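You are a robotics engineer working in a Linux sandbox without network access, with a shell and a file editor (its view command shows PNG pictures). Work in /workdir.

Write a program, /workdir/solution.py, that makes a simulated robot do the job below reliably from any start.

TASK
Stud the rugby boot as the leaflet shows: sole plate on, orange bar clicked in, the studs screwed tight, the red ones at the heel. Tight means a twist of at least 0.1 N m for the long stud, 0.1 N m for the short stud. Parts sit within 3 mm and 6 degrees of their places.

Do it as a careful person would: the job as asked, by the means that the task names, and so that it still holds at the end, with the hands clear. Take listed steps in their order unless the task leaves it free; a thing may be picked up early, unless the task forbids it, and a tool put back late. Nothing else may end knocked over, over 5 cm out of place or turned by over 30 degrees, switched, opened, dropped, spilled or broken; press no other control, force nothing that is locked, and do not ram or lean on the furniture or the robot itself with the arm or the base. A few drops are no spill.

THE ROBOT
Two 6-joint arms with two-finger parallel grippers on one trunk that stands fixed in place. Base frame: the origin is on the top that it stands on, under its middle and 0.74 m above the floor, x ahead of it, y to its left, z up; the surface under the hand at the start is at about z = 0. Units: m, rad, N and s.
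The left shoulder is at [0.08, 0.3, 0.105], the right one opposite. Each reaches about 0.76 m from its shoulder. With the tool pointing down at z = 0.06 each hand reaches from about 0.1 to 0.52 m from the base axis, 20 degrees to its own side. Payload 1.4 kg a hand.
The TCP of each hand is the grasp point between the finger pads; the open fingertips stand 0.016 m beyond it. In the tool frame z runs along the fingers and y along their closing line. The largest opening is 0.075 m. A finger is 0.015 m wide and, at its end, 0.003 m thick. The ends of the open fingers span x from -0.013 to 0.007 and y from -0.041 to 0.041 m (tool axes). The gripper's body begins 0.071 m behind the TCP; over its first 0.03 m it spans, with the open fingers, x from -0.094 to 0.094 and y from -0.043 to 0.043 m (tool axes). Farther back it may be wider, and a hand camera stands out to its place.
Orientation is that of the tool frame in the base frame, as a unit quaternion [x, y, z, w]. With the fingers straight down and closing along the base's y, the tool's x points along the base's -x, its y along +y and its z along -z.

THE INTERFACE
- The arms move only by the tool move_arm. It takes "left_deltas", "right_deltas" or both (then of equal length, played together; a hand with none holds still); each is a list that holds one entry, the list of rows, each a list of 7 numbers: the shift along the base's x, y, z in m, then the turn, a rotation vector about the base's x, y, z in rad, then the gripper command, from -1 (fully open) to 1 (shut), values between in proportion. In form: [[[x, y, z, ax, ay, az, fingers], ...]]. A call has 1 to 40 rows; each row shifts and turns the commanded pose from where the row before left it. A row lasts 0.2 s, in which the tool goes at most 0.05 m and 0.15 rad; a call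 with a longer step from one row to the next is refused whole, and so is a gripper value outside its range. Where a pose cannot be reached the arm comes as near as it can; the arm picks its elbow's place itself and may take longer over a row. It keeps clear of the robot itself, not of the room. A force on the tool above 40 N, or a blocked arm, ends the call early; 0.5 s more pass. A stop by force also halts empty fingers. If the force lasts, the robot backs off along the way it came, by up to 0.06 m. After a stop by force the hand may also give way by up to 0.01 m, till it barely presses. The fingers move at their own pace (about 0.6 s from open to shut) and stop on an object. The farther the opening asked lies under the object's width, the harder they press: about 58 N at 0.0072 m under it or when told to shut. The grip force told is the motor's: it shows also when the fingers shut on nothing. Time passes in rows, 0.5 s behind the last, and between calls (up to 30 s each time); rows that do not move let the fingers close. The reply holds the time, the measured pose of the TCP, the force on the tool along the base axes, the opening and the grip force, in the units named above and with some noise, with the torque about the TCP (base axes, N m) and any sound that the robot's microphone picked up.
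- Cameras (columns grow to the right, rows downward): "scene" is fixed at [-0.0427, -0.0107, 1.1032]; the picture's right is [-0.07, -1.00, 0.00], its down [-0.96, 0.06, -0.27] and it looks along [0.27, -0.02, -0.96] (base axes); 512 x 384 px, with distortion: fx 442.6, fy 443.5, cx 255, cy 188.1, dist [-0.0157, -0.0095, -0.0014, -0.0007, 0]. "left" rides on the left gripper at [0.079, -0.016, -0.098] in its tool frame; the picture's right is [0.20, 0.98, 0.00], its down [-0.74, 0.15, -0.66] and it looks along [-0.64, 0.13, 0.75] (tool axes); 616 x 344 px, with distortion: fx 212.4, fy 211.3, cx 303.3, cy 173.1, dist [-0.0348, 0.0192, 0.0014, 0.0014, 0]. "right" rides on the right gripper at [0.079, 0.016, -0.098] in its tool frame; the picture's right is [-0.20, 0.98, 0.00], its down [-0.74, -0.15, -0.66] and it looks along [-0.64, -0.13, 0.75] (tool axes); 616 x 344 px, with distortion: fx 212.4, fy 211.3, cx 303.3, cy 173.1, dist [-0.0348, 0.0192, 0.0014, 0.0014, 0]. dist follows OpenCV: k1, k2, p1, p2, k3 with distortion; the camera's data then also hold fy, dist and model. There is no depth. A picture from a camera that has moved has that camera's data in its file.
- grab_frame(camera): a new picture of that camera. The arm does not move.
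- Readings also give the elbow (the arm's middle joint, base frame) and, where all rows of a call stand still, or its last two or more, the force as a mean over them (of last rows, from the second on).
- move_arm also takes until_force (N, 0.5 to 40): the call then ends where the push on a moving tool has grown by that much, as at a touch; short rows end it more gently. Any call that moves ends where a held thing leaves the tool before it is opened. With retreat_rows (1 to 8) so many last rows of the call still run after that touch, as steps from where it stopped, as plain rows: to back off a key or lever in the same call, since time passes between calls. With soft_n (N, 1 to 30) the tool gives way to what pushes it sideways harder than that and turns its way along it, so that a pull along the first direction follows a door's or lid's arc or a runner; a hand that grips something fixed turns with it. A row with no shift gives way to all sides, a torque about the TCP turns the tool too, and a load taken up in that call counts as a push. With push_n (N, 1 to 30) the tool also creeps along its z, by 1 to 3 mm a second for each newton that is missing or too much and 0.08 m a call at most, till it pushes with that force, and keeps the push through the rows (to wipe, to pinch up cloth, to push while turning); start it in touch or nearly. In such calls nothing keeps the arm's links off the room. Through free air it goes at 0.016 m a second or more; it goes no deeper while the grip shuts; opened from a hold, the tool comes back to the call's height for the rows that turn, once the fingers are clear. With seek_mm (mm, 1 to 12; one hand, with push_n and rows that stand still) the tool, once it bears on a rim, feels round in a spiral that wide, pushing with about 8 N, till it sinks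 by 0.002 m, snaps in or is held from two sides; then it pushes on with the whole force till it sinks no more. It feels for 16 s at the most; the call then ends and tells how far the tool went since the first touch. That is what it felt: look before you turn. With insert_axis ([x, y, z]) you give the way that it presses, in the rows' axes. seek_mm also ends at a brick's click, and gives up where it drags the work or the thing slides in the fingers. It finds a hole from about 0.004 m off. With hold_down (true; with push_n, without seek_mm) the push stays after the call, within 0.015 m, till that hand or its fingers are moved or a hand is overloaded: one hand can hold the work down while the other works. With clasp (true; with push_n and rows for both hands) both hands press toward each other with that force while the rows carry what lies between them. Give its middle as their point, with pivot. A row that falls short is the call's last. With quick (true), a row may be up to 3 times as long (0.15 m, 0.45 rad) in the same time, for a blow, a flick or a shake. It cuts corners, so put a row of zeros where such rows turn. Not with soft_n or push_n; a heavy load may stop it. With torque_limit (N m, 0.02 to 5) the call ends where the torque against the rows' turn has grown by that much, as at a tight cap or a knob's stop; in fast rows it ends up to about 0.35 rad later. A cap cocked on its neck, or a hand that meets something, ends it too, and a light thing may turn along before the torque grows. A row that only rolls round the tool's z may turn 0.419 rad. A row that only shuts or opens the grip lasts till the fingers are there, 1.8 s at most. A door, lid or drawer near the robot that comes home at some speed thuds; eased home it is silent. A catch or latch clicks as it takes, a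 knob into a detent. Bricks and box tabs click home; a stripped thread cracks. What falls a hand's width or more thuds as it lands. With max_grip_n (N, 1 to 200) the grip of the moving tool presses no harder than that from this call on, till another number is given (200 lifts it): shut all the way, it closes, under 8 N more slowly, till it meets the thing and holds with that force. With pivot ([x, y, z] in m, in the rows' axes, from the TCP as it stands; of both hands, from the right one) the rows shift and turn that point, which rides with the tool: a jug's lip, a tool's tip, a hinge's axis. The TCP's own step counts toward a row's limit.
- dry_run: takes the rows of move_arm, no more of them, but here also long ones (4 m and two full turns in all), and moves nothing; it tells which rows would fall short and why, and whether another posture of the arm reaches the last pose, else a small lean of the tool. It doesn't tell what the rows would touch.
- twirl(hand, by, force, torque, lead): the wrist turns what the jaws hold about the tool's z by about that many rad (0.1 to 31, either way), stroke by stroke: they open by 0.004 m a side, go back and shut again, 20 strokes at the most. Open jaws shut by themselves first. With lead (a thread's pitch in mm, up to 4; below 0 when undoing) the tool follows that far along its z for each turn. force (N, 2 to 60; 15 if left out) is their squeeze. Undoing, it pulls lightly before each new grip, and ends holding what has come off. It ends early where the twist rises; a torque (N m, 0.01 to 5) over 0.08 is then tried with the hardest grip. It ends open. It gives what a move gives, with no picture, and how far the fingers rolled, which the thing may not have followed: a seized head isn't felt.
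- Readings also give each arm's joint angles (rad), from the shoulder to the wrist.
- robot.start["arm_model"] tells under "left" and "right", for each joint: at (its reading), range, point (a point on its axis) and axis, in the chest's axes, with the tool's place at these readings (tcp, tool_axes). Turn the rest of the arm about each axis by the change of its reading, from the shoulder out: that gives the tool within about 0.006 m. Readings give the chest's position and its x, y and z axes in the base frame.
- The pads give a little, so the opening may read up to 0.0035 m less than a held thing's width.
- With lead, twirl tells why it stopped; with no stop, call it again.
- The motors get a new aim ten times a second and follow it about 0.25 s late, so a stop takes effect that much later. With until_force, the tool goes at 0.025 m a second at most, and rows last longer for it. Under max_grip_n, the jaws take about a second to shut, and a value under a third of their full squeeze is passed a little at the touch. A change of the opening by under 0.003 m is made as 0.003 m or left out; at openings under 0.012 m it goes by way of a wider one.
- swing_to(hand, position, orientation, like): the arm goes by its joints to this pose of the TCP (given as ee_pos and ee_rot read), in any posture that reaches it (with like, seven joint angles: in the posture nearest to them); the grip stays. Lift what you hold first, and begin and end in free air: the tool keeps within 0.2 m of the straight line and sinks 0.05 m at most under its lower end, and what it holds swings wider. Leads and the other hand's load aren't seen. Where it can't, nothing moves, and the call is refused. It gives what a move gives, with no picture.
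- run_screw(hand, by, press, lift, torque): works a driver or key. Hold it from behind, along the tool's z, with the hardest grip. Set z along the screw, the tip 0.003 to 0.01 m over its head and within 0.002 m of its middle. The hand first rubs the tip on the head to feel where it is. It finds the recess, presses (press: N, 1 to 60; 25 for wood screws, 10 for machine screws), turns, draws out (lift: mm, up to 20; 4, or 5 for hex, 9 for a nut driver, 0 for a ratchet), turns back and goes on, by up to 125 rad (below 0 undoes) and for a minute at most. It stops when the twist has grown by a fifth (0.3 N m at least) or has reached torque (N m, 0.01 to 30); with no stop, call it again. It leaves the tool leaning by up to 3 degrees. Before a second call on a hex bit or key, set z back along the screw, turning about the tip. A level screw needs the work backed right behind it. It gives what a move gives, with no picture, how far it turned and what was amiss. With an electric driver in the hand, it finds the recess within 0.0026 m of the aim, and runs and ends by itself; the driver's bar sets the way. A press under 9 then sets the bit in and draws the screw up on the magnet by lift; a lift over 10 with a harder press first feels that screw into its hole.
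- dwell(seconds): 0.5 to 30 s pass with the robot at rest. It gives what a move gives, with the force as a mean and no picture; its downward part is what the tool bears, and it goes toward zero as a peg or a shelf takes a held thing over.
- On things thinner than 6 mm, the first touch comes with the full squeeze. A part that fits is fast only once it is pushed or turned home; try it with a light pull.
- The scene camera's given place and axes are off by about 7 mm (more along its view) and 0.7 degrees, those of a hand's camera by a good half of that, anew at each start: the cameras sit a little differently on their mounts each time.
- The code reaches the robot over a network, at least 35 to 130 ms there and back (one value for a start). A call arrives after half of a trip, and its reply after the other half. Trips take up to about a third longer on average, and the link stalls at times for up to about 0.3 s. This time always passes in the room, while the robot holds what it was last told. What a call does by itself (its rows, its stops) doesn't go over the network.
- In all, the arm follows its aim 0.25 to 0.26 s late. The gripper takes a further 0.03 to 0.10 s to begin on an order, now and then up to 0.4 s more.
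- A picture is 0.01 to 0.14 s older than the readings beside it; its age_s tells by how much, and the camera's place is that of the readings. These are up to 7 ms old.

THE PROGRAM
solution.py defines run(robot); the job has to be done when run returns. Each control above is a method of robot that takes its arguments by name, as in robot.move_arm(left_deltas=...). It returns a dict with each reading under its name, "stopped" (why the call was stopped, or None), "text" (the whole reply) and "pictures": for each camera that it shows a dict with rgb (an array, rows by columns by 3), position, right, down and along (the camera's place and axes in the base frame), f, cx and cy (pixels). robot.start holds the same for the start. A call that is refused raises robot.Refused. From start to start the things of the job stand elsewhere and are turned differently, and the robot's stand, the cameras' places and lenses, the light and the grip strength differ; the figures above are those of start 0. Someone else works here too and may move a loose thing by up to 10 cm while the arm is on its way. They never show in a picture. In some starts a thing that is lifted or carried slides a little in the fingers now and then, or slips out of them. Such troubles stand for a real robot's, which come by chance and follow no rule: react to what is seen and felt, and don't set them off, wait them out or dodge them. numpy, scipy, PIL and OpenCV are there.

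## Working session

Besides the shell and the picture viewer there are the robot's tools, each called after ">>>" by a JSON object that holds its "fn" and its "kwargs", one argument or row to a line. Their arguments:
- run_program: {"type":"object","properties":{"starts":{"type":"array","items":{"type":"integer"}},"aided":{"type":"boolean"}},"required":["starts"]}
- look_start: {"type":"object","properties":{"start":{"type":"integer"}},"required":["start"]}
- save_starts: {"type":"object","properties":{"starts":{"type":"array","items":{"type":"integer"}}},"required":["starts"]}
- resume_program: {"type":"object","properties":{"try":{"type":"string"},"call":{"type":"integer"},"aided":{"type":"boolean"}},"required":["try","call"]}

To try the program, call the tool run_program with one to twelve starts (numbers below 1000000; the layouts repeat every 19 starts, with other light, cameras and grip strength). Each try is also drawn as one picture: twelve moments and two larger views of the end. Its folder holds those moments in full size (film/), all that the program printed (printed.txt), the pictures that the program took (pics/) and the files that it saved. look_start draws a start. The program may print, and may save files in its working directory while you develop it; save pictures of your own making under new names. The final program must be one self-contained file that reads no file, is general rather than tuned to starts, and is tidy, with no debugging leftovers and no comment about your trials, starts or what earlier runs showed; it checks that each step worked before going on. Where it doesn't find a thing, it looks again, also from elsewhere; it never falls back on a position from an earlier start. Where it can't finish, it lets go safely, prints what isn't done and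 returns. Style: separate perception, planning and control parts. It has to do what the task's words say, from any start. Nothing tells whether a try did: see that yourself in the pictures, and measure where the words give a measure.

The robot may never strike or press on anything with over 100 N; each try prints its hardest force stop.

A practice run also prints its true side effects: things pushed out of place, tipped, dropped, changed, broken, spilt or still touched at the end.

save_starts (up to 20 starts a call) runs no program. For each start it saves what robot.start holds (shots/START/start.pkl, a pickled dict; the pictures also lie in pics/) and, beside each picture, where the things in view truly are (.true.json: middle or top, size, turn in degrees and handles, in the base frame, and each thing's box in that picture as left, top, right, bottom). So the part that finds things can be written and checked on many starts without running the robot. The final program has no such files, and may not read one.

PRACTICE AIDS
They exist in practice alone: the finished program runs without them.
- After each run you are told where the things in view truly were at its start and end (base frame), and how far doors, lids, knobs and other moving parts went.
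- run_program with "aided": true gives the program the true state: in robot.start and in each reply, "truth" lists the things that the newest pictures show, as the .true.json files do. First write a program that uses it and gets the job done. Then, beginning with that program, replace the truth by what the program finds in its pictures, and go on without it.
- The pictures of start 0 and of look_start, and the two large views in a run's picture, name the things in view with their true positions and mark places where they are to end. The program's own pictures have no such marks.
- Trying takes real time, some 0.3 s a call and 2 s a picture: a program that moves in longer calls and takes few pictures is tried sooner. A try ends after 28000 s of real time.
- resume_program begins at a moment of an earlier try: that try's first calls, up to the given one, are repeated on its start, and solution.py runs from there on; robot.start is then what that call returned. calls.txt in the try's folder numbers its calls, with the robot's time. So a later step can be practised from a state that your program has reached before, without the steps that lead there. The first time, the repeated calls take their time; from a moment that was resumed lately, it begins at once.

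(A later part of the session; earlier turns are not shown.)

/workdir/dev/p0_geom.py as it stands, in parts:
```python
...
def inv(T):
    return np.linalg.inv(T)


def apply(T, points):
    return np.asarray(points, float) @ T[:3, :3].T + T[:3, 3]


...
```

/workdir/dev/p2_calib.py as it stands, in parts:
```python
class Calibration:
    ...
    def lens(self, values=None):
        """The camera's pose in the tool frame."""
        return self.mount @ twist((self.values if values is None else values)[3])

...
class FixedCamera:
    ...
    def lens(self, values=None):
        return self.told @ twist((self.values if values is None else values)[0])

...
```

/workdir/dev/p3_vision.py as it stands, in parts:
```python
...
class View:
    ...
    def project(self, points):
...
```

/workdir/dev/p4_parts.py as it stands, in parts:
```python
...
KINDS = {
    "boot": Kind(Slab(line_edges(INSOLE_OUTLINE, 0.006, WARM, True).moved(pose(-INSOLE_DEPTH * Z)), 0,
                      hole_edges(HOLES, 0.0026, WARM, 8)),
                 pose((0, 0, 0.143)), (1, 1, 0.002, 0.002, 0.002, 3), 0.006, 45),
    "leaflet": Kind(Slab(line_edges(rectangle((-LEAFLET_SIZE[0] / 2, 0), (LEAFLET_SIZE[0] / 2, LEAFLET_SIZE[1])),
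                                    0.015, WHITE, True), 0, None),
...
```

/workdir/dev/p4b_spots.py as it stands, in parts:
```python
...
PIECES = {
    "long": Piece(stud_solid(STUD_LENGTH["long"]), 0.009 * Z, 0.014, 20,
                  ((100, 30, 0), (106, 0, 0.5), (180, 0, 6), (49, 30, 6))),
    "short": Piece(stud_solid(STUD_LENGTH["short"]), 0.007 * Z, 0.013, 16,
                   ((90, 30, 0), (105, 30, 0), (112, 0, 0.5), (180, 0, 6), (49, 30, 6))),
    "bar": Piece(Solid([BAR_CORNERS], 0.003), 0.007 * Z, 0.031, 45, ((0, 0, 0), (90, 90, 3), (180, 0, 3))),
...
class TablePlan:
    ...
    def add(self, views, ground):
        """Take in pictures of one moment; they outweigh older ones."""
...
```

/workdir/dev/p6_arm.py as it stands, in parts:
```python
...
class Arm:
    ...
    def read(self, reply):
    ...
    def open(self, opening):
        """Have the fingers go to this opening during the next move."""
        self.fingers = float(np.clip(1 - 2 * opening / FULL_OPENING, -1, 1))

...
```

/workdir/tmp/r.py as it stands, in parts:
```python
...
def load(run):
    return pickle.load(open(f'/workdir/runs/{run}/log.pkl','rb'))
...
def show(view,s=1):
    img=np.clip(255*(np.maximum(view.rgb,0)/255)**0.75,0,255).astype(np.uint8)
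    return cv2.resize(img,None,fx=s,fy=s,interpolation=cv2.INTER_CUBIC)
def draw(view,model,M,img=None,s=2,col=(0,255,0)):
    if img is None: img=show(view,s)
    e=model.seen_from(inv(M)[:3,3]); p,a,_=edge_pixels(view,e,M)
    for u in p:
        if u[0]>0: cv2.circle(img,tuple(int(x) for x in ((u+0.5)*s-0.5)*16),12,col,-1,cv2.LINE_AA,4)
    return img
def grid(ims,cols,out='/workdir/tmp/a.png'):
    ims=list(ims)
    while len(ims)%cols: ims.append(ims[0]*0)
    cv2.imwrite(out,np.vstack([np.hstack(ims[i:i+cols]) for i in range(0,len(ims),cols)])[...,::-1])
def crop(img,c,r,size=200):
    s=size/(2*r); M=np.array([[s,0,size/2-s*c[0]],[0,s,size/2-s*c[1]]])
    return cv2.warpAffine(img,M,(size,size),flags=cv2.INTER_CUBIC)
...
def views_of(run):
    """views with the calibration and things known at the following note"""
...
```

```bash
cd /workdir; python tmp/n.py 029_start0,029_start3,029_start10,029_start1; cat tmp/r.py; ls runs | tail -12
```

```text
== 029_start0
84 plan: plate[509, 340, 17] y-9 t0 s0 L m1.13 30>30  || [509, 336, 15] y-9 t0
98 at part: plate[509, 340, 17] y-9 t0 s0 0.3 [-0.7,-0.5,-1.1]  || [509, 336, 15] y-9 t0
99 gripped: plate[509, 340, 17] y-9 t0 s0 43.5  || [509, 336, 15] y-9 t0
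106 in hand: plate T[-33.7, 1.1, 33.5][-150.0, 0.0, -0.0] None T[366.4, 46.3, 204.2][150.5, 0.2, -89.8]  || [368, 5, 185] y-88 t6
114 hover: 0.7 [0.1,-0.6,-0.0]  || [366, 2, 147] y-89 t1
116 lowered: [1.2,-1.5,3.4] [3.0,3.3,3.4,3.8]  || [368, 0, 144] y-89 t1
119 wiggled: [2.1,-0.2,4.0] [4.0,3.7,4.4,4.0]  || [368, 0, 145] y-89 t1
122 wiggled: [2.2,0.2,4.2] [4.3,3.8,4.5,4.0]  || [368, 0, 145] y-89 t2
126 wiggled: [1.7,0.1,4.2] [4.3,3.9,4.5,4.1]  || [368, 0, 145] y-89 t1
129 plate off: [0.9,1.5,3.2,-2.9,-28.6,13.4] [0.1,0.2,4.2,4.3,5.9,6.0]  || [368, 0, 144] y-89 t2
== 029_start3
84 plan: plate[316, 367, 17] y-4 t0 s0 L m1.16 30>30  || [325, 363, 15] y-4 t0
98 at part: plate[316, 367, 17] y-4 t0 s0 0.6 [0.5,0.1,-0.6]  || [325, 363, 15] y-4 t0
99 gripped: plate[316, 367, 17] y-4 t0 s0 42.8  || [325, 362, 15] y-4 t0
105 in hand: plate T[-0.6, -0.5, -1.2][0.3, -0.3, -0.1]  || [368, 54, 193] y-89 t1
113 hover: 0.6 [0.4,-0.0,0.0]  || [366, 50, 148] y-90 t1
115 lowered: [0.2,0.3,-0.2] [0.1,0.6,-1.1,-0.5]  || [367, 50, 141] y-90 t0
118 plate off: [0.2,0.3,-1.5,-9.0,0.8,3.6] [-1.6,-1.2,-1.8,-1.3,-1.8,-1.3]  || [367, 50, 140] y-90 t0
124 plan: bar[264, 244, 7] y114 t1 s92 L m1.32 35>35  || [275, 244, 7] y114 t0
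134 at part: bar[266, 247, 7] y115 t0 s50 0.5 [1.4,0.1,0.7]  || [275, 244, 7] y114 t0
135 gripped: bar[266, 247, 7] y115 t0 s50 12.7  || [277, 245, 7] y116 t0
141 in hand: bar T[-5.7, -0.3, 7.7][29.4, -0.2, -0.4]  || [368, 88, 198] y91 t0
150 hover: 1.4 [0.6,1.2,-0.0]  || [368, 93, 155] y91 t10
152 lowered: [-0.2,4.1,8.5] [7.9,9.1]  || [368, 94, 151] y91 t2
155 wiggled: [0.7,2.9,7.8] [7.3,8.2]  || [369, 92, 148] y91 t4
159 wiggled: [0.1,2.1,7.7] [7.6,7.8]  || [368, 92, 148] y91 t4
162 wiggled: [0.2,2.7,7.5] [7.3,7.7]  || [368, 92, 148] y91 t4
== 029_start10
84 plan: plate[424, 370, 17] y28 t0 s0 L m1.13 30>30  || [418, 365, 15] y28 t0
100 at part: plate[424, 370, 17] y28 t0 s0 0.6 [0.0,0.9,-0.6]  || [418, 365, 15] y28 t0
101 gripped: plate[424, 370, 17] y28 t0 s0 43.0  || [419, 365, 15] y28 t0
108 in hand: plate T[-0.2, -0.2, -0.2][0.3, -0.3, 0.2]  || [368, 4, 191] y-89 t1
116 hover: 2.4 [-1.5,1.5,0.0]  || [364, 1, 146] y-90 t1
118 lowered: [-1.9,2.0,5.0] [5.1,4.5,5.5,4.8]  || [364, 1, 146] y-90 t1
121 wiggled: [0.7,1.4,2.9] [3.3,3.2,2.6,2.4]  || [366, 0, 142] y-90 t1
125 wiggled: [1.1,1.1,1.6] [2.1,2.2,1.1,1.1]  || [367, 0, 141] y-90 t0
128 plate off: [0.4,0.5,-0.1,-3.9,-1.0,2.9] [-0.3,-0.1,-0.2,0.1,-0.1,0.1]  || [367, 0, 140] y-90 t0
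131 plan: bar[195, 170, 7] y-121 t0 s115 L m1.34 35>35  || [189, 168, 7] y-121 t0
141 at part: bar[196, 171, 7] y-120 t0 s54 0.9 [0.3,0.3,-0.8]  || [189, 168, 7] y-121 t0
142 gripped: bar[196, 171, 7] y-120 t0 s54 12.6  || [189, 168, 7] y-120 t0
147 in hand: bar T[0.1, 0.6, -2.1][-9.9, 0.1, 0.9]  || [368, 35, 198] y-89 t0
155 hover: 0.9 [0.8,-0.2,-0.0]  || [368, 34, 155] y-90 t10
157 lowered: [-0.2,-0.2,7.0] [7.1,6.9]  || [368, 34, 155] y-90 t10
161 wiggled: [-0.7,3.1,3.4] [3.9,2.9]  || [368, 38, 150] y-90 t10
164 wiggled: [0.2,1.6,2.3] [2.4,2.3]  || [368, 35, 150] y-90 t9
167 wiggled: [0.7,1.5,2.7] [2.8,2.6]  || [369, 35, 150] y-90 t10
170 bar off: [-1.0,0.2,2.3,19.0,2.9,13.8] 59.6  || [369, 37, 146] y-89 t0
182 pressed: 19.0 True [1.2,0.0,-17.8,1.8,-29.6,7.9]  || [369, 37, 145] y-89 t0
== 029_start1
85 plan: plate[288, 265, 17] y-20 t0 s0 L m0.52 5>5 ST [214, 253]  || [278, 266, 15] y-19 t0
94 at part: plate[288, 265, 17] y-20 t0 s0 0.7 [0.2,0.2,0.0]  || [278, 266, 15] y-19 t0
95 gripped: plate[288, 265, 17] y-20 t0 s0 45.0  || [278, 265, 15] y-19 t0
109 plan: plate[245, 281, 14] y41 t4 s0 L m0.52 35>38  || [238, 281, 12] y41 t4
126 at part: plate[245, 281, 14] y41 t4 s0 0.3 [0.4,-0.9,0.9]  || [238, 281, 12] y41 t4
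128 gripped: plate[245, 281, 14] y41 t4 s0 43.2  || [239, 280, 11] y42 t4
136 in hand: plate T[-0.8, -0.1, -0.8][0.4, 3.2, 0.6]  || [367, 3, 190] y-89 t1
145 hover: 0.6 [0.2,-0.0,0.0]  || [366, 1, 150] y-89 t1
147 lowered: [-0.1,0.2,4.6] [4.8,4.8,4.3,4.4]  || [367, 1, 145] y-89 t0
150 wiggled: [0.3,0.5,2.7] [3.4,3.1,2.3,2.0]  || [366, 0, 144] y-90 t0
154 wiggled: [0.8,0.8,-0.0] [1.0,0.9,-1.0,-1.1]  || [367, 0, 141] y-90 t0
157 plate off: [0.1,0.6,-0.1,-4.1,1.7,3.0] [0.0,0.2,-0.2,-0.0,-0.3,-0.1]  || [367, 0, 140] y-90 t0
161 plan: bar[213, 138, 7] y-12 t0 s97 R m1.34 35>35  || [206, 140, 7] y169 t0
179 at part: bar[211, 138, 7] y-11 t0 s60 0.1 [-0.8,0.3,-1.7]  || [206, 140, 7] y169 t0
180 gripped: bar[211, 138, 7] y-11 t0 s60 13.0  || [206, 141, 7] y169 t0
188 in hand: bar T[0.3, 0.7, 0.0][0.6, -0.1, -0.2]  || [368, 39, 187] y-90 t2
196 hover: 0.4 [0.2,-0.1,0.0]  || [369, 37, 153] y-90 t1
198 lowered: [-0.4,-0.4,4.2] [4.2,4.3]  || [369, 37, 150] y-90 t1
201 wiggled: [0.5,-1.7,3.8] [4.1,3.5]  || [370, 36, 150] y-90 t0
204 wiggled: [0.6,-1.7,3.6] [3.8,3.3]  || [371, 35, 150] y-90 t0
208 wiggled: [-0.2,-2.2,3.6] [3.9,3.3]  || [371, 34, 150] y-91 t0
211 bar off: [0.5,0.9,4.6,36.6,114.5,7.9] 55.1  || [371, 34, 150] y-91 t0
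222 pressed: 13.0 False [-7.4,0.0,-7.8,-28.9,20.4,-2.1]  || [370, 37, 145] y-90 t87
226 bar off: [0.1,0.5,2.2,28.7,76.9,-8.4] 43.6  || [370, 37, 145] y-90 t90
# replay helpers: exec after building solution.py parts
import pickle,glob,sys,time,os
for f in open('/workdir/parts.txt').read().split(): exec(open('/workdir/'+f).read())
np.set_printoptions(precision=4, suppress=True, linewidth=170)
class FakeRobot:
    def __init__(s,start): s.start=start; s.pic=None
    def grab_frame(s,camera): return {'pictures':{camera:s.pic}}
def load(run):
    return pickle.load(open(f'/workdir/runs/{run}/log.pkl','rb'))
def replay(run):
    """yields (job, arm, entry) with arm state set for each view"""
    L=load(run)
    if 'pictures' not in L[0][1]: L[0][1]['pictures']=pickle.load(open('/workdir/shots/%d/start.pkl'%int(run.split('start')[1]),'rb'))['pictures']
    robot=FakeRobot(L[0][1]); job=Job(robot); arms={a.hand:a for a in job.arms}
    for kind,e in L[1:]:
        if kind=='play': arms[e['hand']].q=e['q']; arms[e['hand']].opening=e['opening']
        if kind=='view':
            a=arms.get(e['hand'])
            if a: a.q,a.lag,a.opening=e['q'],e['lag'],e['opening']
            p=dict(e['pic']); p['rgb']=cv2.imdecode(p['rgb'],1); robot.pic=p
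            yield job,a,e
def show(view,s=1):
    img=np.clip(255*(np.maximum(view.rgb,0)/255)**0.75,0,255).astype(np.uint8)
    return cv2.resize(img,None,fx=s,fy=s,interpolation=cv2.INTER_CUBIC)
def draw(view,model,M,img=None,s=2,col=(0,255,0)):
    if img is None: img=show(view,s)
    e=model.seen_from(inv(M)[:3,3]); p,a,_=edge_pixels(view,e,M)
    for u in p:
        if u[0]>0: cv2.circle(img,tuple(int(x) for x in ((u+0.5)*s-0.5)*16),12,col,-1,cv2.LINE_AA,4)
    return img
def grid(ims,cols,out='/workdir/tmp/a.png'):
    ims=list(ims)
    while len(ims)%cols: ims.append(ims[0]*0)
    cv2.imwrite(out,np.vstack([np.hstack(ims[i:i+cols]) for i in range(0,len(ims),cols)])[...,::-1])
def crop(img,c,r,size=200):
    s=size/(2*r); M=np.array([[s,0,size/2-s*c[0]],[0,s,size/2-s*c[1]]])
    return cv2.warpAffine(img,M,(size,size),flags=cv2.INTER_CUBIC)
def text(img,t,y=12,col=(255,255,0)): cv2.putText(img,t,(2,y),0,0.4,col,1,cv2.LINE_AA); return img
class DV(View):
    def __init__(s,d,early=False):
        s.__dict__.update({k:d[k] for k in('focal','centre','dist','truth','tag','hand')}); s._c=d['early'] if early else d['cam']
        s.rgb=cv2.GaussianBlur(cv2.imdecode(d['png'],1).astype(np.float32),(0,0),0.6); s.open=np.unpackbits(d['open'])[:d['shape'][0]*d['shape'][1]].reshape(d['shape']).astype(np.float32)
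    camera=property(lambda s:s._c)
def dataset(n):
    return pickle.load(open(glob.glob(f'/workdir/tmp/ds_*_start{n}.pkl')[0],'rb'))
def wire(v,img,P,col=(0,255,0),s=1):
    P=np.array(P); P=np.vstack([np.linspace(a,b,12) for a,b in zip(P,P[1:])]); p=v.pixels(P); p=p[p[:,0]>-900]
    cv2.polylines(img,[np.round(((p+.5)*s-.5)*16).astype(np.int32)],False,col,1,cv2.LINE_AA,4)
def views_of(run):
    """views with the calibration and things known at the following note"""
    L=load(run); job=Job(FakeRobot(L[0][1])); arms={a.hand:a for a in job.arms}; out=[]; pend=[]
    for k,e in L[1:]:
        if k=='view' and e['hand']:
            p=dict(e['pic']); p['rgb']=cv2.imdecode(p['rgb'],1); c=copy.copy(arms[e['hand']].calibration); c.values=e['values']
            v=View(p,c,e['q'],e['lag'],e['opening']); v.tag=e['tag']; v.truth=e['truth']; v.clock=e['clock']; v.hand=e['hand']; out.append(v); pend.append(v)
        if k=='note':
            for v in pend: v.things=e['things']; v.next=e
            pend=[]
    return out
027_start6
027_start8
027_start9
028_start0
028_start1
028_start10
028_start3
028_start7
029_start0
029_start1
029_start10
029_start3
```

```bash
cd /workdir; python - <<'E'
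import pickle,numpy as np
np.set_printoptions(precision=3,suppress=True,linewidth=170)
for run in ['029_start1','029_start10','029_start3']:
    L=pickle.load(open(f'runs/{run}/log.pkl','rb')); print(run)
    P=[e for k,e in L if k=='play']
    for e in P:
        if e['text'] or e['stopped']: print(' ',e['clock'],e['tag'],e['text'],e['stopped'])
    for e in P[-22:]: print('  ',e['clock'],e['tag'],e['q'],e['tool'][:3,3]*1000,e['force'],e['opening'])
E
```

```text
029_start1
   192.6 in hand [0.701 0.417 1.187 1.068 0.51  0.749] [376.098  25.668 167.517] [7.7, 6.3, 4.5] 0.013
   193.6 in hand [0.702 0.415 1.19  1.068 0.51  0.747] [375.343  25.351 167.483] [7.2, 5.3, 2.3] 0.013
   194.6 in hand [0.702 0.415 1.199 1.068 0.51  0.754] [374.403  24.277 164.358] [1.3, 2.0, 2.2] 0.013
   195.6 in hand [0.701 0.407 1.199 1.063 0.509 0.756] [375.238  24.526 168.309] [4.1, 2.4, -0.6] 0.013
   197.6 hover [0.702 0.418 1.199 1.063 0.51  0.756] [375.448  24.984 164.432] [-5.0, -4.4, -0.9] 0.013
   201.0 lowered [0.709 0.415 1.202 1.061 0.492 0.747] [376.139  23.891 164.085] [-7.1, -4.7, -3.8] 0.013
   204.4 wiggled [0.707 0.414 1.204 1.059 0.492 0.749] [376.179  23.87  163.837] [-6.2, -4.6, -3.7] 0.013
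   207.8 wiggled [0.705 0.412 1.206 1.061 0.492 0.745] [375.516  23.404 163.864] [-6.9, -6.4, -4.6] 0.013
   208.8 wiggled [0.707 0.412 1.206 1.061 0.492 0.745] [375.472  23.358 163.649] [-4.8, -5.1, -2.4] 0.032
   210.6 wiggled [0.702 0.463 0.951 1.253 0.492 0.747] [375.843  23.634 208.801] [-8.4, -5.4, -6.3] 0.032
   212.7 bar off [0.712 0.429 1.134 1.112 0.499 0.738] [375.086  26.149 175.694] [9.6, 5.6, 4.9] 0.0
   213.7 bar off [0.712 0.431 1.138 1.105 0.501 0.728] [375.218  27.051 174.378] [-4.0, -4.1, -1.8] 0.0
   214.7 bar off [0.711 0.431 1.138 1.107 0.505 0.738] [375.005  27.257 174.695] [4.0, 2.3, 3.4] 0.0
   215.7 bar off [0.71  0.429 1.147 1.106 0.508 0.742] [373.727  26.56  172.451] [5.6, 4.3, 6.6] 0.0
   217.1 bar off [0.711 0.431 1.147 1.105 0.508 0.74 ] [373.578  26.948 171.905] [-1.2, -1.2, 3.9] 0.0
   218.1 bar off [0.71  0.433 1.148 1.107 0.503 0.742] [374.12   25.911 170.768] [1.3, 2.5, 9.0] 0.0
   219.1 bar off [0.716 0.435 1.149 1.119 0.499 0.742] [370.986  25.278 168.911] [-2.6, -0.6, 9.8] 0.0
   220.1 bar off [0.721 0.45  1.159 1.147 0.482 0.74 ] [366.117  19.801 156.9  ] [0.8, 4.2, 12.2] 0.0
   221.1 bar off [0.721 0.45  1.161 1.147 0.48  0.74 ] [366.132  19.455 156.373] [-0.4, 3.2, 15.0] 0.0
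   222.5 bar off [0.717 0.445 1.156 1.119 0.506 0.738] [368.239  26.709 161.987] [1.5, 1.7, -0.2] 0.0
   224.1 pressed [0.716 0.498 0.916 1.302 0.512 0.738] [367.36   27.197 202.099] [-8.3, -6.1, -6.4] 0.0
   225.5 pressed [0.717 0.499 0.915 1.306 0.512 0.738] [366.618  27.125 201.867] [-3.7, -1.8, -2.3] 0.032
029_start10
  181.1 bar off heard: snap None
   151.4 in hand [-0.627  0.387  1.163  1.313 -0.391 -0.859] [374.666  39.981 171.935] [0.8, -0.5, -0.6] 0.0126
   152.4 in hand [-0.625  0.387  1.165  1.312 -0.391 -0.867] [374.944  40.138 171.533] [0.2, -0.8, 2.1] 0.0126
   153.3 in hand [-0.625  0.387  1.165  1.312 -0.391 -0.867] [374.883  40.076 171.531] [0.1, 0.1, 1.6] 0.0126
   154.3 in hand [-0.625  0.387  1.165  1.312 -0.391 -0.869] [375.056  40.241 171.529] [3.8, -3.1, 4.4] 0.0126
   155.3 in hand [-0.624  0.387  1.165  1.313 -0.391 -0.869] [375.255  40.545 171.467] [2.5, -1.9, 4.5] 0.0126
   157.3 hover [-0.625  0.389  1.165  1.313 -0.393 -0.869] [375.026  40.072 170.892] [-5.4, 2.8, 2.0] 0.0126
   160.6 lowered [-0.619  0.389  1.178  1.311 -0.386 -0.866] [374.717  43.031 167.284] [6.1, -3.8, 5.1] 0.0126
   164.0 wiggled [-0.618  0.377  1.2    1.287 -0.393 -0.867] [375.398  41.878 166.209] [5.0, -4.2, 6.0] 0.0126
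   167.4 wiggled [-0.618  0.38   1.194  1.29  -0.391 -0.866] [375.856  41.712 166.56 ] [6.0, -4.5, 7.1] 0.0126
   168.3 wiggled [-0.618  0.38   1.208  1.288 -0.386 -0.866] [374.604  43.584 162.802] [3.3, -3.3, 3.9] 0.0316
   170.1 wiggled [-0.614  0.438  0.95   1.488 -0.388 -0.867] [374.222  45.179 204.831] [-8.7, 3.2, -5.9] 0.0316
   172.1 bar off [-0.62   0.408  1.136  1.344 -0.407 -0.871] [374.587  41.303 170.661] [7.6, -4.8, 3.7] 0.0
   173.1 bar off [-0.618  0.407  1.136  1.34  -0.407 -0.881] [375.858  40.805 171.149] [3.1, -1.3, 0.0] 0.0
   174.0 bar off [-0.618  0.401  1.135  1.341 -0.407 -0.881] [375.474  40.776 173.677] [3.7, -1.7, -0.3] 0.0
   175.4 bar off [-0.618  0.412  1.138  1.34  -0.405 -0.881] [375.929  40.821 169.2  ] [-1.3, 0.9, 2.2] 0.0
   176.3 bar off [-0.618  0.403  1.155  1.327 -0.4   -0.883] [376.317  41.664 167.669] [3.2, -1.9, 11.3] 0.0
   177.3 bar off [-0.619  0.404  1.155  1.328 -0.396 -0.883] [376.327  42.128 167.078] [-2.6, 0.9, 7.4] 0.0
   178.3 bar off [-0.617  0.414  1.143  1.342 -0.395 -0.885] [376.316  42.634 166.9  ] [-5.7, 2.2, 7.3] 0.0
   179.2 bar off [-0.618  0.419  1.136  1.349 -0.391 -0.885] [376.31   42.882 166.489] [-5.6, 1.1, 11.0] 0.0
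   180.2 bar off [-0.621  0.419  1.136  1.349 -0.384 -0.885] [376.917  43.669 166.142] [0.2, -1.6, 17.8] 0.0
   181.1 bar off [-0.623  0.419  1.141  1.346 -0.381 -0.885] [376.57   43.761 164.727] [-2.7, 0.4, 18.6] 0.0
   182.5 bar off [-0.62   0.413  1.136  1.342 -0.396 -0.883] [376.345  41.18  168.358] [7.1, -5.4, 6.5] 0.0
029_start3
   116.2 lowered [-0.478  0.199  1.484  1.147 -0.513 -1.077] [362.187  95.241 154.243] [-5.4, 1.5, -2.2] 0.0698
   118.0 lowered [-0.473  0.222  1.277  1.311 -0.513 -1.08 ] [363.66   95.287 198.856] [-7.9, 0.4, -6.1] 0.0698
   124.1 plate off [-0.115 -0.145  2.149  1.007 -0.005  0.401] [267.129 261.103  71.508] [-5.0, 2.3, -2.7] 0.0748
   129.8 plan [ 0.023 -0.44   2.418  0.834 -0.606 -1.157] [263.346 248.367  66.808] [3.9, -1.1, 3.9] 0.0321
   131.8 plan [ 0.04  -0.382  2.532  0.684 -0.593 -1.143] [261.501 253.36   29.451] [1.4, 0.3, 2.1] 0.0321
   132.8 plan [ 0.04  -0.391  2.531  0.667 -0.604 -1.141] [266.559 252.097  32.818] [2.2, 0.2, -0.8] 0.0321
   134.2 plan [ 0.033 -0.37   2.548  0.642 -0.599 -1.143] [265.086 252.538  24.826] [-0.2, 1.5, 4.0] 0.0321
   135.2 at part [ 0.035 -0.37   2.551  0.64  -0.599 -1.143] [264.61  252.473  24.167] [-0.6, 1.5, 4.2] 0.0127
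   137.0 gripped [ 0.04  -0.433  2.418  0.827 -0.599 -1.147] [265.269 252.612  65.505] [0.6, -1.8, -3.3] 0.0127
   140.6 gripped [-0.44   0.207  1.254  1.335 -0.599 -1.094] [361.697  96.615 213.476] [-7.1, 3.4, -5.1] 0.0127
   143.7 in hand [-0.661  0.424  1.052  1.51  -0.145 -0.956] [359.911  88.242 179.04 ] [-6.5, 4.9, 0.2] 0.0127
   144.7 in hand [-0.66   0.427  1.049  1.513 -0.143 -0.956] [360.364  88.846 178.587] [-1.5, 1.4, 7.5] 0.0127
   145.6 in hand [-0.658  0.435  1.051  1.518 -0.133 -0.956] [360.658  90.763 175.855] [-4.7, 3.6, 7.3] 0.0127
   146.6 in hand [-0.658  0.435  1.051  1.518 -0.133 -0.956] [360.715  90.878 175.799] [-4.5, 2.6, 6.0] 0.0127
   147.6 in hand [-0.66   0.435  1.056  1.517 -0.131 -0.967] [360.957  91.506 174.679] [0.9, -1.1, 11.3] 0.0127
   148.5 in hand [-0.661  0.436  1.075  1.508 -0.119 -0.956] [360.511  93.544 170.1  ] [1.3, -1.4, 12.5] 0.0127
   149.5 in hand [-0.661  0.436  1.077  1.508 -0.122 -0.956] [360.243  93.36  169.563] [-5.1, 5.5, 7.2] 0.0127
   152.1 hover [-0.662  0.454  1.072  1.517 -0.11  -0.956] [361.007  94.75  164.915] [-2.1, 3.1, 13.0] 0.0127
   155.4 lowered [-0.66   0.452  1.077  1.506 -0.112 -0.948] [361.837  93.604 164.18 ] [4.9, -4.8, 5.6] 0.0127
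   158.8 wiggled [-0.655  0.44   1.094  1.491 -0.121 -0.951] [361.202  93.05  164.113] [4.5, -4.3, 7.8] 0.0127
   162.2 wiggled [-0.658  0.442  1.093  1.494 -0.117 -0.951] [361.317  93.609 163.876] [6.6, -4.4, 9.0] 0.0127
   163.2 wiggled [-0.658  0.441  1.107  1.48  -0.14  -0.951] [359.837  90.241 160.166] [3.0, -3.0, 2.6] 0.0316
```

```bash
cd /workdir
cat > tmp/v1.py <<'E'
exec(open('/workdir/tmp/r.py').read())
ims=[]
for run in ['029_start3','029_start10','029_start1','029_start0']:
    for v in views_of(run):
        if hasattr(v,'next') and v.next['tag']=='in hand' and (v.next['a'][0]=='bar' or run.endswith('t0')):
            kind,held,seen=v.next['a'][:3]; M=inv(v.calibration.lens())
            model=PIECES[kind].model if kind=='bar' else KINDS[kind].model
            c=v.project(apply(M@held,(0,0,0.007)))
            if kind=='bar':
                a=draw(v,model,M@held,s=4); a=draw(v,model,M@seen,a,s=4,col=(0,0,255))
                ims+= [crop(show(v,4),c*4,280,400),crop(a,c*4,280,400)]
            else:
                ims+=[crop(show(v,2),c*2,300,400),crop(draw(v,model,M@held,s=2),c*2,300,400)]
grid(ims,4)
E
python tmp/v1.py; grep -l "snap\|seek_mm" dev/x*.py; cat dev/x12.py | head -40
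```

```text
dev/x1.py
dev/x5.py
def run(robot):
    st=robot.start; A={h:Arm(robot,h) for h in HANDS}; out=[]
    cmd={h:A[h].chain.forward(A[h].q) for h in HANDS}
    def go(paths,tag,rest=0):
        rows={}
        for h in HANDS:
            R=[]
            for q in paths[h]:
                T=A[h].chain.forward(q); d=np.r_[T[:3,3]-cmd[h][:3,3],rotvec(T[:3,:3]@cmd[h][:3,:3].T)]; n=int(max(1,np.ceil(norm(d[:3])/0.049),np.ceil(norm(d[3:])/0.149))); R+=[[float(x) for x in np.r_[d/n,-1]]]*n; cmd[h]=T
            rows[h+'_deltas']=[R+[[0]*6+[-1]]*rest]
        n=max(len(v[0]) for v in rows.values()); rows={k:[v[0]+[[0]*6+[-1]]*(n-len(v[0]))] for k,v in rows.items()}
        r=robot.move_arm(**rows)
        for h in HANDS: A[h].read(r)
        out.append((tag,{h:(paths[h][-1],A[h].q) for h in HANDS},r['clock'])); pickle.dump(out,open('log.pkl','wb'))
    q0={'left':A['left'].chain.inverse(pose((0.42,0.42,0.2),tool_axes(0.3,0.4))),'right':A['right'].chain.inverse(pose((0.42,-0.42,0.2),tool_axes(-0.6,1.1)))}
    go({h:A[h].q+(q0[h]-A[h].q)*np.linspace(0,1,15)[1:,None] for h in HANDS},'go')
    rng=np.random.default_rng(0); D=Arm.DEAD; one=np.ones(6)
    def prof(p,d,s): return {h:[q0[h]+d+s*x for x in p] for h in HANDS}
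    for s in (one,-one):
      for name,p in (('fast',[-0.02,-0.04,-0.04,-0.02,0]),('mid',[-0.02,-0.04,-0.04,-0.03,-0.02,-0.01,0]),('slow',[-0.02,-0.04,-0.04,-0.03,-0.02,-0.016,-0.012,-0.008,-0.004,0]),('step',[-0.02,-0.04,-0.032,0])):
        for k in range(5):
            go(prof(p,rng.uniform(-0.004,0.004,6),s),(name,s[0]),1)
        go({h:[out[-1][1][h][0]] for h in HANDS},('rest',s[0]),5)
    for k in range(6):
        d=rng.uniform(-0.004,0.004,6)
        go(prof([a*D*np.array([1,1,-1,1,1,1])*(-1)**i for i,a in enumerate((1.8,1.7,1.6,1.5,1.4,1.25,1.1,1.0,0.9,0.8)) for _ in range(2)]+[0],d,one),('dither',0))
    for k in range(6):
        d=rng.uniform(-0.004,0.004,6)
        go(prof([a*D*np.array([1,1,-1,1,1,1])*(-1)**i for i,a in enumerate(np.linspace(1.9,0.9,16))]+[0],d,one),('dither1',0))
    go(prof([-0.02,-0.04],0,one),('ramp',0))
    for k in range(30): go(prof([-0.04+0.002*(k+1)],0,one),('ramp',0))
    pickle.dump(out,open('log.pkl','wb'))
```

View /workdir/tmp/a.png

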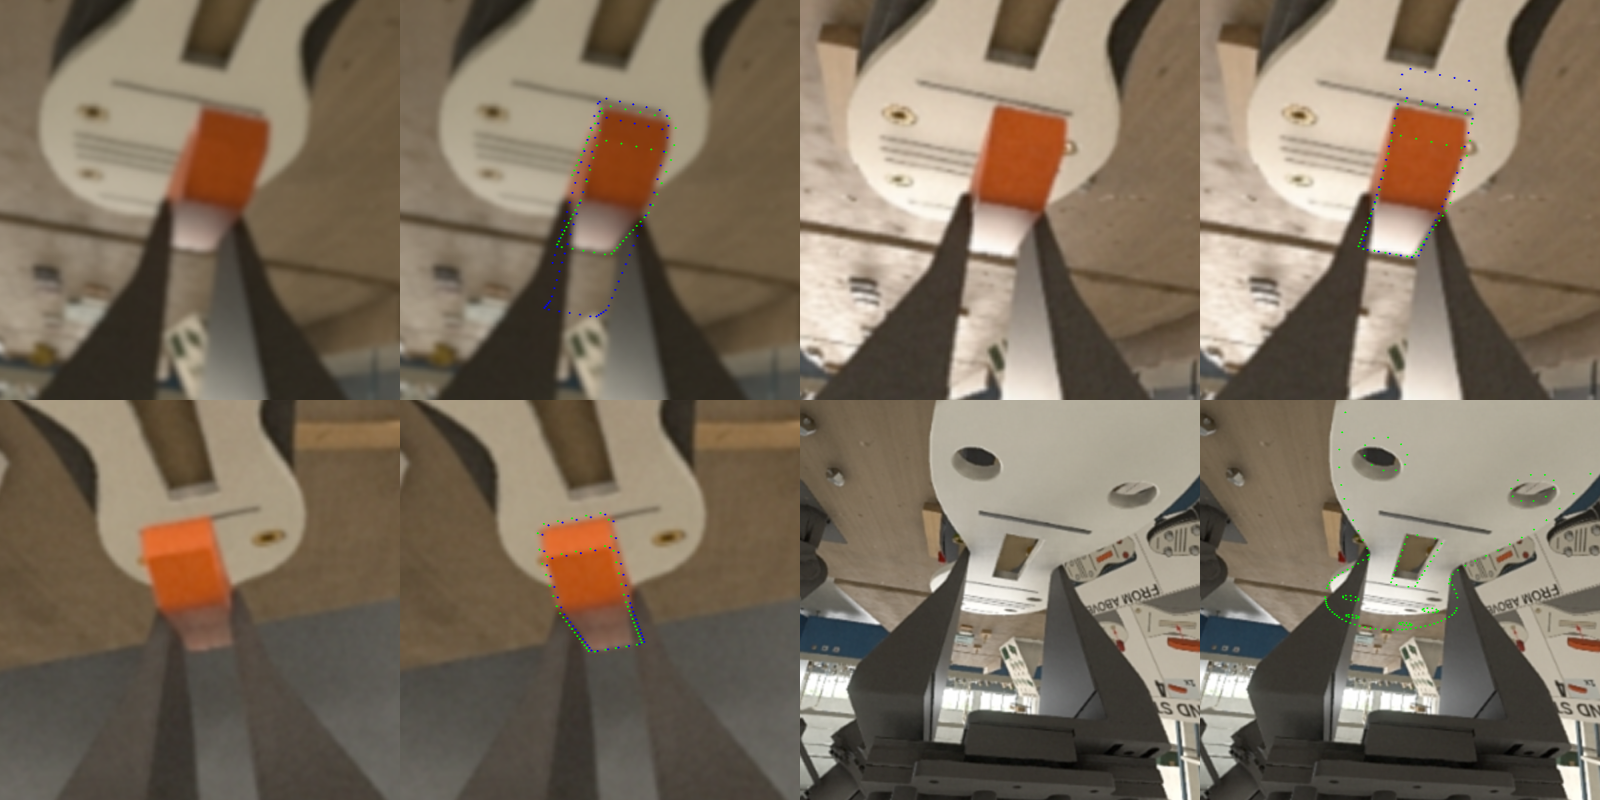

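```bash
cd /workdir; python - <<'E'
import json,glob,collections
for n in (0,1,2,5,9,14,15,16,17,18):
    names=collections.Counter()
    seen=set()
    for f in glob.glob(f'shots/{n}/pics/*.true.json'):
        d=json.load(open(f)); d=d if isinstance(d,list) else d.get('things',d)
        for t in d:
            k=(t['name'],tuple(t.get('centre',t.get('top',[]))))
            if k not in seen: seen.add(k); names[t['name']]+=1
    print(n,dict(names))
E
cat dev/x5.py dev/x1.py | head -40; cat runs/029_start1/printed.txt | head -20
```

```text
0 {'sole plate': 1, 'torsion bar': 1, 'long stud': 2, 'short stud': 4, 'stud holder': 1, 'sole plate rest': 1, 'leaflet': 1}
1 {'sole plate': 1, 'torsion bar': 1, 'long stud': 2, 'short stud': 4, 'stud holder': 1, 'sole plate rest': 1, 'leaflet': 1}
2 {'sole plate': 1, 'torsion bar': 1, 'long stud': 2, 'short stud': 4, 'leaflet': 1, 'stud holder': 1, 'sole plate rest': 1}
5 {'sole plate': 1, 'torsion bar': 1, 'long stud': 2, 'short stud': 4, 'sole plate rest': 1, 'stud holder': 1, 'leaflet': 1}
9 {'sole plate': 1, 'torsion bar': 1, 'long stud': 2, 'short stud': 3, 'stud holder': 1, 'sole plate rest': 1, 'leaflet': 1}
14 {'sole plate': 1, 'torsion bar': 1, 'long stud': 2, 'short stud': 4, 'sole plate rest': 1, 'stud holder': 1, 'leaflet': 1}
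15 {'sole plate': 1, 'torsion bar': 1, 'long stud': 2, 'short stud': 4, 'stud holder': 1, 'sole plate rest': 1, 'leaflet': 1}
16 {'sole plate': 1, 'torsion bar': 1, 'long stud': 2, 'short stud': 4, 'sole plate rest': 1, 'stud holder': 1, 'leaflet': 1}
17 {'sole plate': 1, 'torsion bar': 1, 'long stud': 2, 'short stud': 4, 'stud holder': 1, 'sole plate rest': 1, 'leaflet': 1}
18 {'sole plate': 1, 'torsion bar': 1, 'long stud': 2, 'short stud': 4, 'sole plate rest': 1, 'stud holder': 1, 'leaflet': 1}
def work(robot,L,R,obs):
    L.g=1; L.shot()
    L.rows([[0,0,0,0,0,0,1]]*2,push_n=6,seek_mm=3,insert_axis=[0,0,-1]); L.shot(); L.show('seek','sole plate')
    L.grip(0.06); L.show('open','sole plate')
    L.line(shifted(L.T,0.04*Z)); L.shot(); L.show('up','sole plate')
def near(r,name,P): return min(things(r,name),key=lambda t:norm(np.array(t['centre'])-P))
def work(robot,L,R,obs):
    S=np.array([0.293,-0.332,0.015]); B=OBJ0['boot']; H=apply(B,HOLES[5])
    A=tool_axes(0.0,0.35)
    R.g=0.0
    R.travel(at(S+0.05*Z,A),obs)
    R.reach(at(S+0.012*Z,A)); R.shot(); R.show('at stud','long stud')
    R.grip(0); R.show('gripped','long stud')
    inhand=apply(inv(R.T),S); print('inhand',inhand)
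    R.reach(at(S+0.06*Z,A),1);R.show('lifted','long stud')
    A=tool_axes(0.6,0.35)
    R.travel(at(H+0.04*Z,A,inhand),obs); R.shot(); R.show('over','long stud'); print('hole',H,apply(R.T,inhand))
    R.reach(at(H+0.012*Z,A,inhand),3); R.shot(); R.show('near','long stud'); print(apply(R.T,inhand))
    R.rows([[0,0,0,0,0,0,1]]*2,push_n=8,seek_mm=5,insert_axis=[0,0,-1]); R.shot(); R.show('seek','long stud'); print(apply(R.T,inhand))
Traceback (most recent call last):
  File "solution.py", line 2015, in run
    try: work(robot)
         ~~~~^^^^^^^
  File "solution.py", line 2019, in work
    job=Job(robot); robot.tag='survey'; job.survey(); robot.tag='boot'; job.study_boot(); job.fit_plate(); job.fit_bar()
                                                                                                           ~~~~~~~~~~~^^
  File "solution.py", line 1891, in fit_bar
    raise Trouble("the bar has not clicked in")
<run_path>.Trouble: the bar has not clicked in
```

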